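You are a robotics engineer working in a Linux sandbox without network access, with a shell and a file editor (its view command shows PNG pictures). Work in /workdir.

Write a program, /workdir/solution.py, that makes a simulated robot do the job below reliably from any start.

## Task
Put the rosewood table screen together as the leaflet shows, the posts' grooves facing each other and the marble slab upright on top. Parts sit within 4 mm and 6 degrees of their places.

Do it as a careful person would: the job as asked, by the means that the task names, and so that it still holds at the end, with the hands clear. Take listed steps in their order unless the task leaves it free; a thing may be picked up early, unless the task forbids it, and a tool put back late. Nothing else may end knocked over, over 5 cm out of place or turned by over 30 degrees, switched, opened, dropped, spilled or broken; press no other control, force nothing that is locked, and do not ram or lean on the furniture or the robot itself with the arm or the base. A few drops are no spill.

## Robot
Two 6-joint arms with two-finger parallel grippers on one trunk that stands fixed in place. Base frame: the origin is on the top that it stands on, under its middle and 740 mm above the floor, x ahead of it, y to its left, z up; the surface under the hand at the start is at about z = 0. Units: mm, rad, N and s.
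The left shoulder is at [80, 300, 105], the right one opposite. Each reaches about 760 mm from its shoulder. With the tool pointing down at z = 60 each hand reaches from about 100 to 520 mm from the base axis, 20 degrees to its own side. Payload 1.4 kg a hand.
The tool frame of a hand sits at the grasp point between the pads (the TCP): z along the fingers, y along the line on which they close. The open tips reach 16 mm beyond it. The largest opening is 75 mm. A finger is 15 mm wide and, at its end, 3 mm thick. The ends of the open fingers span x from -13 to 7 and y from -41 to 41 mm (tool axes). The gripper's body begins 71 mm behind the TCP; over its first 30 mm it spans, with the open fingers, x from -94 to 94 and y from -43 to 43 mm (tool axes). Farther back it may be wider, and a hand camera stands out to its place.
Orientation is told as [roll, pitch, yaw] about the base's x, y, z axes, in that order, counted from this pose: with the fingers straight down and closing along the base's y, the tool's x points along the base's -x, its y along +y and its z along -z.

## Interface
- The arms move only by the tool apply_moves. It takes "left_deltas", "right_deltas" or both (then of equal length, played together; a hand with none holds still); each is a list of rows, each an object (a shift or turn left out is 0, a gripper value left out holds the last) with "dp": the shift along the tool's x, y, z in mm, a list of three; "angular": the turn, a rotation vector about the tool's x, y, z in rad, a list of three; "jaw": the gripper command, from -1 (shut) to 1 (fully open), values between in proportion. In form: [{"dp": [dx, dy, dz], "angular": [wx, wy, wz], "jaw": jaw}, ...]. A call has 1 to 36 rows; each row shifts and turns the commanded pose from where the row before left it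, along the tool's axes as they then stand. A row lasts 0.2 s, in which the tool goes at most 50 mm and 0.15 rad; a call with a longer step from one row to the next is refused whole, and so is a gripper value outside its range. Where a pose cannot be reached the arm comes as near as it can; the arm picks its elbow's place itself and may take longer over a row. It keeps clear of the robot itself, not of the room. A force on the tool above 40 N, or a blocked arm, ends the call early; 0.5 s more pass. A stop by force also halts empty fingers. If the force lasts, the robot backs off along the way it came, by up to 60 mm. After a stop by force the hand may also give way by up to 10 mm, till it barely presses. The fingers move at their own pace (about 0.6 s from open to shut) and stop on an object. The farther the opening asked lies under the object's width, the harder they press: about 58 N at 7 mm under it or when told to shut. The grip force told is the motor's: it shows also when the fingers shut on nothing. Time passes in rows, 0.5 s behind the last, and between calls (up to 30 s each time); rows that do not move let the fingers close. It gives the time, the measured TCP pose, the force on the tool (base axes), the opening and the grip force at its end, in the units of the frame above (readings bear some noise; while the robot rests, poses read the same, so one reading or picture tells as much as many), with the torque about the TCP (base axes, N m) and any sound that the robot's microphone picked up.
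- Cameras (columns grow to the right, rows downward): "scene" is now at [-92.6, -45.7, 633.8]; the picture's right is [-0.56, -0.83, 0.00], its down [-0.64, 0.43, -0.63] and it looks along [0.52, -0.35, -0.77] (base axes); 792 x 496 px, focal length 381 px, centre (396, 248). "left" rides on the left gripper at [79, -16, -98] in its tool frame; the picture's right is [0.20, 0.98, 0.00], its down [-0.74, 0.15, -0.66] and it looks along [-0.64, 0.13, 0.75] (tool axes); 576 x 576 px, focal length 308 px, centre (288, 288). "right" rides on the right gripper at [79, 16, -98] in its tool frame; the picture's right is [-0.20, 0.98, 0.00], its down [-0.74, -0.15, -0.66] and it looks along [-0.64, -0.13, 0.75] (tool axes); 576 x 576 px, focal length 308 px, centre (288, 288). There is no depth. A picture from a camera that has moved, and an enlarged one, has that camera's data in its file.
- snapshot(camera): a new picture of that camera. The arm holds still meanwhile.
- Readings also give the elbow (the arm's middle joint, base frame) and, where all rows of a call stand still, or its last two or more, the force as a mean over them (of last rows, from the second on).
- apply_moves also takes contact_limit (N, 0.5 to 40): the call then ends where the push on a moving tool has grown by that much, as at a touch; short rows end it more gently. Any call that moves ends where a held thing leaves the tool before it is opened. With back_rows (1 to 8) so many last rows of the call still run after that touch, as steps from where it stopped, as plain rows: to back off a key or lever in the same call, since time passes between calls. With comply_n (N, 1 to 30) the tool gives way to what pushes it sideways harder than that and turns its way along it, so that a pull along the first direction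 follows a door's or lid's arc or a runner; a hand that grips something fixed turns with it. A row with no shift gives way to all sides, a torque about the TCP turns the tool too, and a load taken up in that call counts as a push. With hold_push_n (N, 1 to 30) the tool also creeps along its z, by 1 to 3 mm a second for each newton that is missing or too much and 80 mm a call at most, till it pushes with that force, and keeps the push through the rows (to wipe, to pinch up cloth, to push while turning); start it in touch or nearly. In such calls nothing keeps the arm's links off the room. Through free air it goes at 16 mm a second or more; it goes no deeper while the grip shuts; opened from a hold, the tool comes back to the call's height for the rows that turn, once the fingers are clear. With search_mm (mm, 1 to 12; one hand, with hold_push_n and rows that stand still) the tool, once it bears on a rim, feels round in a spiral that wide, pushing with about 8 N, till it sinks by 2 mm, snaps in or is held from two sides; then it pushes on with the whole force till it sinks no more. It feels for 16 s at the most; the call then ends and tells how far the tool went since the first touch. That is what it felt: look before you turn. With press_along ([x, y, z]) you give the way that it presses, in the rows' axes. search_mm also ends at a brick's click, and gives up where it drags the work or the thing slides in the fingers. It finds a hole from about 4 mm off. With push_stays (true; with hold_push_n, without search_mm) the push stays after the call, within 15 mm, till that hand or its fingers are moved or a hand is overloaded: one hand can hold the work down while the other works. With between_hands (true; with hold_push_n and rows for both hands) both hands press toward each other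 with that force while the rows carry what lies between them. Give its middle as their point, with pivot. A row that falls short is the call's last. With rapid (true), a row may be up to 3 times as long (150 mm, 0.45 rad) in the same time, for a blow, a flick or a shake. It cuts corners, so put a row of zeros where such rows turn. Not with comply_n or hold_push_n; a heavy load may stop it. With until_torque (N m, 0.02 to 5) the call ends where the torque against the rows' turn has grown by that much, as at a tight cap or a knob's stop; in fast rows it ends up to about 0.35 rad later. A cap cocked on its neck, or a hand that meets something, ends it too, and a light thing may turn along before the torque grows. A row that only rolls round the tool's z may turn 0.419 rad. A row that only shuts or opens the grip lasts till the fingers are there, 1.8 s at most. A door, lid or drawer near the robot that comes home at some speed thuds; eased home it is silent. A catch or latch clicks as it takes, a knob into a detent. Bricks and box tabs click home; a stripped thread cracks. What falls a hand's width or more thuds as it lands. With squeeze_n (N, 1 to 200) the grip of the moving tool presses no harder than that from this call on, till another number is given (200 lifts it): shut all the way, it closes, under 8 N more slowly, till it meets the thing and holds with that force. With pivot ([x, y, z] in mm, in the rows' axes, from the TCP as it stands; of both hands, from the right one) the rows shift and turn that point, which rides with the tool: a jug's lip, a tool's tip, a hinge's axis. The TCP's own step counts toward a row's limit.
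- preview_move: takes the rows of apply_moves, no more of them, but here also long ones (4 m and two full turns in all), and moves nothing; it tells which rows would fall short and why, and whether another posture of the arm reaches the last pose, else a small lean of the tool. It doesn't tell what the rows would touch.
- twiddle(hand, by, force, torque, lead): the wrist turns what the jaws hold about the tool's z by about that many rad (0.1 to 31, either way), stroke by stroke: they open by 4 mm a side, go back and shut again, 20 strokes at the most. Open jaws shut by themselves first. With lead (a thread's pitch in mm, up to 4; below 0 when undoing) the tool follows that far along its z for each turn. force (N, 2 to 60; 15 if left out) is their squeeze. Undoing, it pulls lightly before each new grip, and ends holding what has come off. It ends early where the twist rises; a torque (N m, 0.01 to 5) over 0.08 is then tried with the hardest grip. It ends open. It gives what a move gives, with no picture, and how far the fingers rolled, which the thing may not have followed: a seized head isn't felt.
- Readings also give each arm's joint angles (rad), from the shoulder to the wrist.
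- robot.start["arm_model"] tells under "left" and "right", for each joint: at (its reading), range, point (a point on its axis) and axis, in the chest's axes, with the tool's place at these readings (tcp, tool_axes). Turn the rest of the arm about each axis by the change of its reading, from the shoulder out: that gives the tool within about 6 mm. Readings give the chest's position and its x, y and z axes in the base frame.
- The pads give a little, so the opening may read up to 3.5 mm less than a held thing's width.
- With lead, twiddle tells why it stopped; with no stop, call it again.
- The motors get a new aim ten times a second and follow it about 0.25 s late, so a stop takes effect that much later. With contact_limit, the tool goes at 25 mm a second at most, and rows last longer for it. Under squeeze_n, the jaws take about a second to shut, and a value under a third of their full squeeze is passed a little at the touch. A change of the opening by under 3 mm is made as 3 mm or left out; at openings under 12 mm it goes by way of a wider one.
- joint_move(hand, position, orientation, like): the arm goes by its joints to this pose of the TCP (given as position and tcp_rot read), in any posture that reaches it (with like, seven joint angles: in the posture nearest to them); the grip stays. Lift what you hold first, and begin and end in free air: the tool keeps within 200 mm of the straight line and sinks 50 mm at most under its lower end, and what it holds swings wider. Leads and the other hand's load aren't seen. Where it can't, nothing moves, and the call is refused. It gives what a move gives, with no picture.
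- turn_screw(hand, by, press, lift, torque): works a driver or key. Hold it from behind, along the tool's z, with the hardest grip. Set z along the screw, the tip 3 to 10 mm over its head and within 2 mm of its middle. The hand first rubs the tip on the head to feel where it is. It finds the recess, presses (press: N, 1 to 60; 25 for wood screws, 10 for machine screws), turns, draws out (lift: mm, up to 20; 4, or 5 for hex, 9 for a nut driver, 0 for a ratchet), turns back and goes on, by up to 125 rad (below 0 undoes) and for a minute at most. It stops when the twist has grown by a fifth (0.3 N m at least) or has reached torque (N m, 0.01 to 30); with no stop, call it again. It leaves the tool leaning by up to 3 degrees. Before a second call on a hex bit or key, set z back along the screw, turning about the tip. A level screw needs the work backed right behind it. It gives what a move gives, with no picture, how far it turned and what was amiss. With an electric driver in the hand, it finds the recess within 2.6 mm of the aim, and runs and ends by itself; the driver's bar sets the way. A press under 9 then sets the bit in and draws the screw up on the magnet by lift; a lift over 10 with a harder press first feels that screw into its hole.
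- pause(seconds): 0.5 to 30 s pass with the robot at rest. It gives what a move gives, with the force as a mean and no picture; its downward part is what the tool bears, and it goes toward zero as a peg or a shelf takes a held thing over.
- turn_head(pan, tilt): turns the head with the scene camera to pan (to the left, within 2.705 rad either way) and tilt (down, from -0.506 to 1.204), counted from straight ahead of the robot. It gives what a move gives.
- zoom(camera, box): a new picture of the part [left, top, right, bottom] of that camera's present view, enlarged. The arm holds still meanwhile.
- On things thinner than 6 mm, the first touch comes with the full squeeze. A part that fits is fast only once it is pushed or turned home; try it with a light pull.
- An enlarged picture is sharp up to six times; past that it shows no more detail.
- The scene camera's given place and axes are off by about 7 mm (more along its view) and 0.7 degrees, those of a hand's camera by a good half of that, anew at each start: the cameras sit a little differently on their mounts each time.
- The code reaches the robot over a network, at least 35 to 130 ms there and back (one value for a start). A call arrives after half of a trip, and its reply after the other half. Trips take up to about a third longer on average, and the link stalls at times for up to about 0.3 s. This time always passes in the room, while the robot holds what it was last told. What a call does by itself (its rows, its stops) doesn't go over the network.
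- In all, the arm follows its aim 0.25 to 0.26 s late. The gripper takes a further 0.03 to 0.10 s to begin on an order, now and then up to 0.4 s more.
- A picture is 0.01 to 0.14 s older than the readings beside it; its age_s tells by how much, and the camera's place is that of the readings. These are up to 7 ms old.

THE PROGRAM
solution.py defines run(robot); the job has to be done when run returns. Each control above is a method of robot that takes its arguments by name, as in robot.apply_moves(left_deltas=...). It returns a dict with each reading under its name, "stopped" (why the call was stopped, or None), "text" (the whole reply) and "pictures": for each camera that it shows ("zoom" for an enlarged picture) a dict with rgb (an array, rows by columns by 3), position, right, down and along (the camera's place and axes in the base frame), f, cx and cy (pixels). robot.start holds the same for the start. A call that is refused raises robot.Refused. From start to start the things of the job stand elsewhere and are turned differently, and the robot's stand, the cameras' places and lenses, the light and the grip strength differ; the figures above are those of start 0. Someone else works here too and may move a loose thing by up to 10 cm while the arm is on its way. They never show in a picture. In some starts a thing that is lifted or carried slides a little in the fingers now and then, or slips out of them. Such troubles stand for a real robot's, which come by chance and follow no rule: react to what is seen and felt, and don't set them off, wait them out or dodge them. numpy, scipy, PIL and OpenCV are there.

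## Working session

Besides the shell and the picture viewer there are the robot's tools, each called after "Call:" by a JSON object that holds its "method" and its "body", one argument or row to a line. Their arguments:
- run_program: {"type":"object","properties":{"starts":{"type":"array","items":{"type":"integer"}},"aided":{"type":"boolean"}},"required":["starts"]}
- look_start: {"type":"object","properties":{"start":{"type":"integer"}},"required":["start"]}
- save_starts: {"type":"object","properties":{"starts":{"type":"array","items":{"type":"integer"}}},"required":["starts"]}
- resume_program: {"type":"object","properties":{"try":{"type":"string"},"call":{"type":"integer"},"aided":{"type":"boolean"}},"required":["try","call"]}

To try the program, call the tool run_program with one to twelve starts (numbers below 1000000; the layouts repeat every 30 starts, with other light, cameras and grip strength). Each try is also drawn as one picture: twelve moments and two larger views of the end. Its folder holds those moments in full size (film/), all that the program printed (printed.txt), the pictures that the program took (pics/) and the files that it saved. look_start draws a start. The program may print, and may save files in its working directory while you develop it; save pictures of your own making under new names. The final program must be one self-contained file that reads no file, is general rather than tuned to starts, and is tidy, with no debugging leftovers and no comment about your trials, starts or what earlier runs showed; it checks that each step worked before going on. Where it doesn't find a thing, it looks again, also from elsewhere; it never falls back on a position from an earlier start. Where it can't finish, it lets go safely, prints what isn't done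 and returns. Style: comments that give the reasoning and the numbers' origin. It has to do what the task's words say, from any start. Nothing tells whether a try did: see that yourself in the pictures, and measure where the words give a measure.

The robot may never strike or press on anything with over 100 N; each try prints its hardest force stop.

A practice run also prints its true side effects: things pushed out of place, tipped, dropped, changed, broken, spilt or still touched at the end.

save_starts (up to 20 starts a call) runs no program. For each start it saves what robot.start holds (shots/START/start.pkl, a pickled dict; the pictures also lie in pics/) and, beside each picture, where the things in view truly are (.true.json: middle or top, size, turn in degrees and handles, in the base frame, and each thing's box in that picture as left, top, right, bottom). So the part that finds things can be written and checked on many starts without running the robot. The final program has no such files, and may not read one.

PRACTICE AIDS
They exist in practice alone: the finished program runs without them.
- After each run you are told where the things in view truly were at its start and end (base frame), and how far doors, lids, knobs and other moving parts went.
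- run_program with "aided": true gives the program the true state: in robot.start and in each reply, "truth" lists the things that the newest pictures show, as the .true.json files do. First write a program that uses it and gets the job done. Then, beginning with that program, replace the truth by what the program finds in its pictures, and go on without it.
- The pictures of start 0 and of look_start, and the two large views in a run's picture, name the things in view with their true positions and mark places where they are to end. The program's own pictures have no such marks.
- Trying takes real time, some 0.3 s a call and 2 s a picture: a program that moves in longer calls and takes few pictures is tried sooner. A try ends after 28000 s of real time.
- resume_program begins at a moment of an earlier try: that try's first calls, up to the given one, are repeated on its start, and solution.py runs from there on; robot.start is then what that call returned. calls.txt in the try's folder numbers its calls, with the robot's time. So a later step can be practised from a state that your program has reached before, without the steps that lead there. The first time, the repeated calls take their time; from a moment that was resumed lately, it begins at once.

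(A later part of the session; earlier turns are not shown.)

Call:
{"method": "run_program", "body": {
  "starts": [180,181,182,183,184,185,186,187,188,189]
}}

```text
start 180: the program ran to its end; ended at 918 s after 574 calls; force stops 0; side effects: none; picture: runs/062_start180/film.png
truly, at the start (base frame, mm): screen stand middle [209.0, -312.0, 14.0], turned 92.0 degrees; grooved post middle [225.0, -521.0, 9.0], turned 76.0 degrees; grooved post middle [335.0, -563.0, 9.0], turned 73.0 degrees; carved bracket middle [184.0, -18.0, 46.0], turned -166.0 degrees; carved bracket middle [193.0, -57.0, 46.0], turned -166.0 degrees; carved bracket middle [203.0, -96.0, 46.0], turned -166.0 degrees; carved bracket middle [212.0, -135.0, 46.0], turned -166.0 degrees; carved panel middle [245.0, -65.0, 25.0], turned -76.0 degrees; cross rail middle [44.0, -519.0, 8.0], turned -98.0 degrees; marble slab middle [289.0, -54.0, 89.0], turned -76.0 degrees; large cap block middle [413.0, 260.0, 18.0], turned -82.0 degrees; small block middle [306.0, 275.0, 11.0], turned -6.0 degrees; column plinth middle [328.0, 400.0, 69.0], turned -90.0 degrees; leaflet middle [551.0, -316.0, 133.0], turned -104.0 degrees; small block middle [378.0, 175.0, 11.0], turned 10.0 degrees; small block middle [306.0, 207.0, 11.0], turned -87.0 degrees
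truly, at the end (base frame, mm): screen stand middle [316.0, -367.0, 14.0], turned -42.0 degrees; grooved post middle [374.0, -419.0, 82.0], turned 138.0 degrees; grooved post middle [258.0, -315.0, 82.0], turned -42.0 degrees; carved bracket middle [277.0, -293.0, 53.0], turned 48.0 degrees; carved bracket middle [393.0, -397.0, 53.0], turned 48.0 degrees; carved bracket middle [238.0, -337.0, 53.0], turned -132.0 degrees; carved bracket middle [355.0, -440.0, 53.0], turned -132.0 degrees; cross rail middle [316.0, -367.0, 74.0], turned -42.0 degrees; marble slab middle [315.0, -367.0, 164.0], turned 138.0 degrees; column plinth middle [328.0, 400.0, 69.0], turned -90.0 degrees; small block middle [306.0, 275.0, 11.0], turned -6.0 degrees; large cap block middle [413.0, 260.0, 18.0], turned -82.0 degrees; small block middle [306.0, 207.0, 11.0], turned -87.0 degrees; small block middle [238.0, 207.0, 11.0], turned 5.0 degrees; small block middle [378.0, 175.0, 11.0], turned 10.0 degrees; small block middle [306.0, 139.0, 11.0], turned -99.0 degrees
The screen is put together.

start 181: the program ran to its end; ended at 1003 s after 615 calls; force stops 0; side effects: none; picture: runs/062_start181/film.png
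truly, at the start (base frame, mm): screen stand middle [229.0, -199.0, 14.0], turned -82.0 degrees; grooved post middle [340.0, -385.0, 9.0], turned 86.0 degrees; grooved post middle [280.0, -416.0, 9.0], turned 79.0 degrees; carved bracket middle [145.0, 70.0, 46.0], turned -146.0 degrees; carved bracket middle [167.0, 37.0, 46.0], turned -146.0 degrees; carved bracket middle [190.0, 4.0, 46.0], turned -146.0 degrees; carved bracket middle [212.0, -29.0, 46.0], turned -146.0 degrees; carved panel middle [218.0, 48.0, 25.0], turned -56.0 degrees; cross rail middle [120.0, -441.0, 8.0], turned 80.0 degrees; marble slab middle [256.0, 74.0, 89.0], turned -56.0 degrees; small block middle [378.0, 275.0, 11.0], turned 10.0 degrees; large cap block middle [413.0, 360.0, 18.0], turned -82.0 degrees; small block middle [388.0, 210.0, 11.0], turned -76.0 degrees; small block middle [306.0, 307.0, 11.0], turned -87.0 degrees; leaflet middle [548.0, -311.0, 133.0], turned -109.0 degrees; small block middle [306.0, 239.0, 11.0], turned -99.0 degrees
truly, at the end (base frame, mm): screen stand middle [322.0, -136.0, 14.0], turned 179.0 degrees; grooved post middle [244.0, -135.0, 82.0], turned -1.0 degrees; grooved post middle [400.0, -137.0, 82.0], turned 179.0 degrees; carved bracket middle [400.0, -108.0, 53.0], turned 89.0 degrees; carved bracket middle [245.0, -106.0, 53.0], turned 89.0 degrees; carved bracket middle [244.0, -164.0, 53.0], turned -91.0 degrees; carved panel middle [321.0, -136.0, 47.0], turned 179.0 degrees; cross rail middle [321.0, -136.0, 74.0], turned 180.0 degrees; marble slab middle [322.0, -136.0, 164.0], turned 180.0 degrees; small block middle [306.0, 375.0, 11.0], turned -6.0 degrees; small block middle [238.0, 375.0, 11.0], turned -83.0 degrees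; small block middle [306.0, 307.0, 11.0], turned -87.0 degrees; small block middle [238.0, 307.0, 11.0], turned 5.0 degrees; column plinth middle [328.0, 500.0, 69.0], turned -90.0 degrees; large cap block middle [413.0, 360.0, 18.0], turned -82.0 degrees; small block middle [306.0, 239.0, 11.0], turned -99.0 degrees
Trouble: the hand does not get to the rail.
The slab does not go home.
The screen is put together.

start 182: the program ran to its end; ended at 1085 s after 649 calls; force stops 0; side effects: none; picture: runs/062_start182/film.png
truly, at the start (base frame, mm): screen stand middle [247.0, -188.0, 14.0], turned -143.0 degrees; grooved post middle [194.0, -400.0, 9.0], turned 89.0 degrees; grooved post middle [252.0, -411.0, 9.0], turned 99.0 degrees; carved bracket middle [140.0, 107.0, 46.0], turned 174.0 degrees; carved bracket middle [136.0, 67.0, 46.0], turned 174.0 degrees; carved bracket middle [132.0, 28.0, 46.0], turned 174.0 degrees; carved bracket middle [128.0, -12.0, 46.0], turned 174.0 degrees; carved panel middle [182.0, 43.0, 25.0], turned -96.0 degrees; cross rail middle [347.0, -389.0, 8.0], turned -125.0 degrees; marble slab middle [228.0, 38.0, 89.0], turned -96.0 degrees; large cap block middle [363.0, 360.0, 18.0], turned -82.0 degrees; small block middle [328.0, 275.0, 11.0], turned 10.0 degrees; small block middle [338.0, 210.0, 11.0], turned -76.0 degrees; leaflet middle [511.0, -197.0, 133.0], turned -89.0 degrees; small block middle [256.0, 307.0, 11.0], turned -87.0 degrees; small block middle [256.0, 239.0, 11.0], turned -99.0 degrees
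truly, at the end (base frame, mm): screen stand middle [300.0, -163.0, 14.0], turned -179.0 degrees; grooved post middle [222.0, -165.0, 82.0], turned 1.0 degrees; grooved post middle [378.0, -161.0, 82.0], turned -179.0 degrees; carved bracket middle [377.0, -132.0, 53.0], turned 92.0 degrees; carved bracket middle [221.0, -136.0, 53.0], turned 91.0 degrees; carved bracket middle [223.0, -194.0, 53.0], turned -89.0 degrees; carved panel middle [299.0, -163.0, 47.0], turned -178.0 degrees; cross rail middle [299.0, -163.0, 74.0], turned -179.0 degrees; marble slab middle [300.0, -163.0, 164.0], turned -179.0 degrees; small block middle [256.0, 375.0, 11.0], turned -6.0 degrees; large cap block middle [363.0, 360.0, 18.0], turned -82.0 degrees; column plinth middle [278.0, 500.0, 69.0], turned -90.0 degrees; small block middle [256.0, 307.0, 11.0], turned -87.0 degrees; small block middle [188.0, 375.0, 11.0], turned -83.0 degrees; small block middle [328.0, 275.0, 11.0], turned 10.0 degrees; small block middle [188.0, 307.0, 11.0], turned 5.0 degrees
The slab does not go home.
The screen is put together.

start 183: the program ran to its end; ended at 1773 s after 1155 calls; force stops 0; side effects: none; picture: runs/062_start183/film.png
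truly, at the start (base frame, mm): screen stand middle [277.0, 34.0, 14.0], turned -122.0 degrees; grooved post middle [159.0, -185.0, 9.0], turned 122.0 degrees; grooved post middle [256.0, -196.0, 9.0], turned 91.0 degrees; carved bracket middle [266.0, 318.0, 46.0], turned -171.0 degrees; carved bracket middle [272.0, 278.0, 46.0], turned -171.0 degrees; carved bracket middle [279.0, 239.0, 46.0], turned -171.0 degrees; carved bracket middle [285.0, 200.0, 46.0], turned -171.0 degrees; carved panel middle [323.0, 266.0, 25.0], turned -81.0 degrees; cross rail middle [348.0, -186.0, 8.0], turned 62.0 degrees; marble slab middle [368.0, 274.0, 89.0], turned -81.0 degrees; slotted holder middle [319.0, 266.0, 11.0], turned -81.0 degrees; small block middle [338.0, 460.0, 11.0], turned -76.0 degrees; small block middle [188.0, 489.0, 11.0], turned -102.0 degrees; leaflet middle [545.0, 31.0, 133.0], turned -82.0 degrees; small block middle [256.0, 557.0, 11.0], turned -87.0 degrees; small block middle [188.0, 557.0, 11.0], turned 5.0 degrees
truly, at the end (base frame, mm): screen stand middle [341.0, 7.0, 14.0], turned 180.0 degrees; grooved post middle [419.0, 7.0, 82.0], turned 180.0 degrees; grooved post middle [263.0, 7.0, 82.0], turned 0.0 degrees; carved bracket middle [418.0, -22.0, 53.0], turned -90.0 degrees; carved bracket middle [263.0, -22.0, 53.0], turned -90.0 degrees; carved bracket middle [419.0, 36.0, 53.0], turned 90.0 degrees; carved bracket middle [263.0, 36.0, 53.0], turned 90.0 degrees; carved panel middle [340.0, 7.0, 47.0], turned 0.0 degrees; cross rail middle [341.0, 7.0, 74.0], turned 0.0 degrees; marble slab middle [465.0, 312.0, 7.0], turned -80.0 degrees; small block middle [256.0, 489.0, 11.0], turned -99.0 degrees; small block middle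 [338.0, 460.0, 11.0], turned -76.0 degrees; small block middle [256.0, 557.0, 11.0], turned -87.0 degrees; small block middle [328.0, 525.0, 11.0], turned 10.0 degrees; slotted holder middle [317.0, 265.0, 11.0], turned -81.0 degrees; large cap block middle [363.0, 610.0, 18.0], turned -82.0 degrees
Trouble: the rail is not where it was.
The slab does not go home.
The slab does not go home.
Trouble: a pose is out of reach of the right arm.
Trouble: the slab can be put nowhere.
Trouble: not found: slab.
Trouble: not found: slab.
Trouble: not found: slab.
Trouble: not found: slab.
Trouble: not found: slab.
Trouble: not found: slab.
Trouble: not found: slab.
Trouble: not found: slab.
Trouble: not found: slab.
Trouble: not found: slab.
Not done: slab.

start 184: the program ran to its end; ended at 1043 s after 646 calls; force stops 0; side effects: none; picture: runs/062_start184/film.png
truly, at the start (base frame, mm): screen stand middle [254.0, -291.0, 14.0], turned 137.0 degrees; grooved post middle [141.0, -495.0, 9.0], turned 68.0 degrees; grooved post middle [324.0, -572.0, 9.0], turned 81.0 degrees; carved bracket middle [272.0, -1.0, 46.0], turned -166.0 degrees; carved bracket middle [282.0, -40.0, 46.0], turned -166.0 degrees; carved bracket middle [291.0, -79.0, 46.0], turned -166.0 degrees; carved bracket middle [301.0, -118.0, 46.0], turned -166.0 degrees; carved panel middle [333.0, -48.0, 25.0], turned -76.0 degrees; cross rail middle [407.0, -563.0, 8.0], turned -81.0 degrees; marble slab middle [378.0, -37.0, 89.0], turned -76.0 degrees; large cap block middle [413.0, 260.0, 18.0], turned -82.0 degrees; small block middle [306.0, 275.0, 11.0], turned -6.0 degrees; leaflet middle [542.0, -257.0, 133.0], turned -88.0 degrees; column plinth middle [328.0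, 400.0, 69.0], turned -90.0 degrees; small block middle [378.0, 175.0, 11.0], turned 10.0 degrees; small block middle [306.0, 207.0, 11.0], turned -87.0 degrees
truly, at the end (base frame, mm): screen stand middle [280.0, -216.0, 14.0], turned 168.0 degrees; grooved post middle [203.0, -200.0, 82.0], turned -11.0 degrees; grooved post middle [356.0, -231.0, 82.0], turned 168.0 degrees; carved bracket middle [198.0, -228.0, 53.0], turned -102.0 degrees; carved bracket middle [209.0, -171.0, 53.0], turned 78.0 degrees; carved bracket middle [362.0, -203.0, 53.0], turned 79.0 degrees; carved panel middle [279.0, -215.0, 47.0], turned 168.0 degrees; cross rail middle [280.0, -215.0, 74.0], turned -12.0 degrees; marble slab middle [279.0, -215.0, 164.0], turned 168.0 degrees; column plinth middle [328.0, 400.0, 69.0], turned -90.0 degrees; small block middle [306.0, 275.0, 11.0], turned -6.0 degrees; small block middle [238.0, 275.0, 11.0], turned -83.0 degrees; large cap block middle [413.0, 260.0, 18.0], turned -82.0 degrees; small block middle [306.0, 207.0, 11.0], turned -87.0 degrees; small block middle [238.0, 207.0, 11.0], turned 5.0 degrees; long green arm middle [243.0, 605.0, 23.0], turned -87.0 degrees
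The screen is put together.

start 185: the program ran to its end; ended at 977 s after 604 calls; force stops 0; side effects: none; picture: runs/062_start185/film.png
truly, at the start (base frame, mm): screen stand middle [304.0, -107.0, 14.0], turned 171.0 degrees; grooved post middle [335.0, -412.0, 9.0], turned 91.0 degrees; grooved post middle [200.0, -392.0, 9.0], turned 59.0 degrees; carved bracket middle [324.0, 147.0, 46.0], turned -173.0 degrees; carved bracket middle [329.0, 107.0, 46.0], turned -173.0 degrees; carved bracket middle [334.0, 67.0, 46.0], turned -173.0 degrees; carved bracket middle [338.0, 28.0, 46.0], turned -173.0 degrees; carved panel middle [379.0, 93.0, 25.0], turned -83.0 degrees; cross rail middle [346.0, -259.0, 8.0], turned -137.0 degrees; marble slab middle [425.0, 98.0, 89.0], turned -83.0 degrees; small block middle [378.0, 325.0, 11.0], turned 10.0 degrees; small block middle [388.0, 260.0, 11.0], turned -76.0 degrees; small block middle [306.0, 289.0, 11.0], turned -99.0 degrees; large cap block middle [413.0, 410.0, 18.0], turned -82.0 degrees; small block middle [306.0, 357.0, 11.0], turned -87.0 degrees; small block middle [306.0, 425.0, 11.0], turned -6.0 degrees
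truly, at the end (base frame, mm): screen stand middle [307.0, -104.0, 14.0], turned 171.0 degrees; grooved post middle [229.0, -92.0, 82.0], turned -9.0 degrees; grooved post middle [384.0, -116.0, 82.0], turned 171.0 degrees; carved bracket middle [388.0, -87.0, 53.0], turned 81.0 degrees; carved bracket middle [235.0, -63.0, 53.0], turned 80.0 degrees; carved bracket middle [380.0, -145.0, 53.0], turned -99.0 degrees; carved bracket middle [226.0, -121.0, 53.0], turned -98.0 degrees; carved panel middle [307.0, -104.0, 47.0], turned 171.0 degrees; cross rail middle [306.0, -104.0, 74.0], turned 171.0 degrees; marble slab middle [306.0, -103.0, 164.0], turned -9.0 degrees; small block middle [306.0, 357.0, 11.0], turned -87.0 degrees; small block middle [238.0, 357.0, 11.0], turned 5.0 degrees; small block middle [306.0, 425.0, 11.0], turned -6.0 degrees; small block middle [238.0, 425.0, 11.0], turned -83.0 degrees; small block middle [306.0, 289.0, 11.0], turned -99.0 degrees; small block middle [238.0, 289.0, 11.0], turned -102.0 degrees
The screen is put together.

start 186: the program ran to its end; ended at 974 s after 621 calls; force stops 0; side effects: none; picture: runs/062_start186/film.png
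truly, at the start (base frame, mm): screen stand middle [257.0, -329.0, 14.0], turned -94.0 degrees; grooved post middle [117.0, -469.0, 9.0], turned 63.0 degrees; grooved post middle [192.0, -515.0, 9.0], turned 86.0 degrees; carved bracket middle [327.0, -24.0, 46.0], turned 172.0 degrees; carved bracket middle [321.0, -64.0, 46.0], turned 172.0 degrees; carved bracket middle [315.0, -103.0, 46.0], turned 172.0 degrees; carved bracket middle [309.0, -143.0, 46.0], turned 172.0 degrees; carved panel middle [365.0, -90.0, 25.0], turned -98.0 degrees; cross rail middle [539.0, -577.0, 8.0], turned 39.0 degrees; marble slab middle [411.0, -97.0, 89.0], turned -98.0 degrees; large cap block middle [413.0, 260.0, 18.0], turned -82.0 degrees; small block middle [306.0, 275.0, 11.0], turned -6.0 degrees; column plinth middle [328.0, 400.0, 69.0], turned -90.0 degrees; small block middle [378.0, 175.0, 11.0], turned 10.0 degrees; small block middle [306.0, 207.0, 11.0], turned -87.0 degrees; leaflet middle [571.0, -257.0, 133.0], turned -90.0 degrees
truly, at the end (base frame, mm): screen stand middle [298.0, -281.0, 14.0], turned -29.0 degrees; grooved post middle [230.0, -243.0, 82.0], turned -29.0 degrees; grooved post middle [366.0, -319.0, 82.0], turned 151.0 degrees; carved bracket middle [243.0, -217.0, 53.0], turned 61.0 degrees; carved bracket middle [380.0, -293.0, 53.0], turned 61.0 degrees; carved bracket middle [215.0, -268.0, 53.0], turned -119.0 degrees; carved bracket middle [351.0, -344.0, 53.0], turned -119.0 degrees; carved panel middle [298.0, -281.0, 47.0], turned 151.0 degrees; cross rail middle [298.0, -281.0, 74.0], turned -29.0 degrees; marble slab middle [298.0, -281.0, 164.0], turned 150.0 degrees
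The screen is put together.

start 187: the program ran to its end; ended at 1084 s after 672 calls; force stops 0; side effects: none; picture: runs/062_start187/film.png
truly, at the start (base frame, mm): screen stand middle [276.0, -239.0, 14.0], turned 75.0 degrees; grooved post middle [172.0, -434.0, 9.0], turned 95.0 degrees; grooved post middle [274.0, -437.0, 9.0], turned 78.0 degrees; carved bracket middle [146.0, 56.0, 46.0], turned -163.0 degrees; carved bracket middle [157.0, 17.0, 46.0], turned -163.0 degrees; carved bracket middle [169.0, -21.0, 46.0], turned -163.0 degrees; carved bracket middle [180.0, -59.0, 46.0], turned -163.0 degrees; carved panel middle [209.0, 12.0, 25.0], turned -73.0 degrees; cross rail middle [376.0, -465.0, 8.0], turned 63.0 degrees; marble slab middle [253.0, 25.0, 89.0], turned -73.0 degrees; small block middle [378.0, 275.0, 11.0], turned 10.0 degrees; large cap block middle [413.0, 360.0, 18.0], turned -82.0 degrees; small block middle [388.0, 210.0, 11.0], turned -76.0 degrees; small block middle [306.0, 307.0, 11.0], turned -87.0 degrees; small block middle [306.0, 239.0, 11.0], turned -99.0 degrees; small block middle [306.0, 375.0, 11.0], turned -6.0 degrees
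truly, at the end (base frame, mm): screen stand middle [329.0, -286.0, 14.0], turned -33.0 degrees; grooved post middle [264.0, -244.0, 82.0], turned -33.0 degrees; grooved post middle [394.0, -329.0, 82.0], turned 147.0 degrees; carved bracket middle [410.0, -305.0, 53.0], turned 57.0 degrees; carved bracket middle [279.0, -220.0, 53.0], turned 57.0 degrees; carved bracket middle [248.0, -268.0, 53.0], turned -123.0 degrees; carved bracket middle [378.0, -353.0, 53.0], turned -123.0 degrees; carved panel middle [329.0, -287.0, 47.0], turned 147.0 degrees; cross rail middle [329.0, -287.0, 74.0], turned 147.0 degrees; marble slab middle [329.0, -287.0, 164.0], turned 147.0 degrees; small block middle [306.0, 375.0, 11.0], turned -6.0 degrees; small block middle [238.0, 375.0, 11.0], turned -83.0 degrees; small block middle [306.0, 307.0, 11.0], turned -87.0 degrees; small block middle [238.0, 307.0, 11.0], turned 5.0 degrees; column plinth middle [328.0, 500.0, 69.0], turned -90.0 degrees; large cap block middle [413.0, 360.0, 18.0], turned -82.0 degrees
The bracket4 does not go home.
The screen is put together.

start 188: the program ran to its end; ended at 964 s after 578 calls; force stops 0; side effects: none; picture: runs/062_start188/film.png
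truly, at the start (base frame, mm): screen stand middle [273.0, -202.0, 14.0], turned 74.0 degrees; grooved post middle [174.0, -445.0, 9.0], turned 62.0 degrees; grooved post middle [390.0, -440.0, 9.0], turned 94.0 degrees; carved bracket middle [306.0, 103.0, 46.0], turned -178.0 degrees; carved bracket middle [307.0, 63.0, 46.0], turned -178.0 degrees; carved bracket middle [308.0, 23.0, 46.0], turned -178.0 degrees; carved bracket middle [309.0, -17.0, 46.0], turned -178.0 degrees; carved panel middle [355.0, 44.0, 25.0], turned -88.0 degrees; cross rail middle [116.0, -108.0, 8.0], turned -68.0 degrees; marble slab middle [401.0, 46.0, 89.0], turned -88.0 degrees; small block middle [378.0, 275.0, 11.0], turned 10.0 degrees; large cap block middle [413.0, 360.0, 18.0], turned -82.0 degrees; leaflet middle [532.0, -305.0, 133.0], turned -89.0 degrees; small block middle [388.0, 210.0, 11.0], turned -76.0 degrees; small block middle [306.0, 307.0, 11.0], turned -87.0 degrees; small block middle [306.0, 239.0, 11.0], turned -99.0 degrees
truly, at the end (base frame, mm): screen stand middle [302.0, -222.0, 14.0], turned -14.0 degrees; grooved post middle [225.0, -202.0, 82.0], turned -14.0 degrees; grooved post middle [378.0, -240.0, 82.0], turned 166.0 degrees; carved bracket middle [385.0, -212.0, 53.0], turned 76.0 degrees; carved bracket middle [234.0, -174.0, 53.0], turned 75.0 degrees; carved bracket middle [220.0, -231.0, 53.0], turned -104.0 degrees; carved bracket middle [371.0, -269.0, 53.0], turned -104.0 degrees; carved panel middle [302.0, -221.0, 47.0], turned 166.0 degrees; cross rail middle [303.0, -222.0, 74.0], turned 166.0 degrees; marble slab middle [300.0, -220.0, 164.0], turned 166.0 degrees; small block middle [306.0, 375.0, 11.0], turned -6.0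 degrees; small block middle [306.0, 307.0, 11.0], turned -87.0 degrees; small block middle [238.0, 307.0, 11.0], turned 5.0 degrees; large cap block middle [413.0, 360.0, 18.0], turned -82.0 degrees; small block middle [306.0, 239.0, 11.0], turned -99.0 degrees; small block middle [378.0, 275.0, 11.0], turned 10.0 degrees
Trouble: the stand is not where it was.
The screen is put together.

start 189: the program ran to its end; ended at 910 s after 572 calls; force stops 0; side effects: none; picture: runs/062_start189/film.png
truly, at the start (base frame, mm): screen stand middle [201.0, -191.0, 14.0], turned 83.0 degrees; grooved post middle [162.0, -377.0, 9.0], turned 84.0 degrees; grooved post middle [252.0, -406.0, 9.0], turned 81.0 degrees; carved bracket middle [263.0, 102.0, 46.0], turned 162.0 degrees; carved bracket middle [251.0, 64.0, 46.0], turned 162.0 degrees; carved bracket middle [239.0, 26.0, 46.0], turned 162.0 degrees; carved bracket middle [227.0, -12.0, 46.0], turned 162.0 degrees; carved panel middle [291.0, 30.0, 25.0], turned -108.0 degrees; cross rail middle [394.0, -279.0, 8.0], turned 136.0 degrees; marble slab middle [334.0, 16.0, 89.0], turned -108.0 degrees; small block middle [378.0, 325.0, 11.0], turned 10.0 degrees; small block middle [388.0, 260.0, 11.0], turned -76.0 degrees; small block middle [306.0, 289.0, 11.0], turned -99.0 degrees; small block middle [306.0, 357.0, 11.0], turned -87.0 degrees; large cap block middle [413.0, 410.0, 18.0], turned -82.0 degrees; small block middle [306.0, 425.0, 11.0], turned -6.0 degrees
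truly, at the end (base frame, mm): screen stand middle [318.0, -142.0, 14.0], turned -3.0 degrees; grooved post middle [240.0, -138.0, 82.0], turned -3.0 degrees; grooved post middle [396.0, -146.0, 82.0], turned 177.0 degrees; carved bracket middle [398.0, -117.0, 53.0], turned 88.0 degrees; carved bracket middle [242.0, -109.0, 53.0], turned 87.0 degrees; carved bracket middle [394.0, -175.0, 53.0], turned -93.0 degrees; carved bracket middle [239.0, -167.0, 53.0], turned -93.0 degrees; carved panel middle [319.0, -142.0, 47.0], turned 177.0 degrees; cross rail middle [317.0, -142.0, 74.0], turned 177.0 degrees; marble slab middle [318.0, -142.0, 164.0], turned 177.0 degrees; small block middle [306.0, 357.0, 11.0], turned -87.0 degrees; small block middle [238.0, 357.0, 11.0], turned 5.0 degrees; small block middle [306.0, 289.0, 11.0], turned -99.0 degrees; small block middle [238.0, 289.0, 11.0], turned -102.0 degrees; small block middle [378.0, 325.0, 11.0], turned 10.0 degrees; small block middle [388.0, 260.0, 11.0], turned -76.0 degrees
The screen is put together.
```

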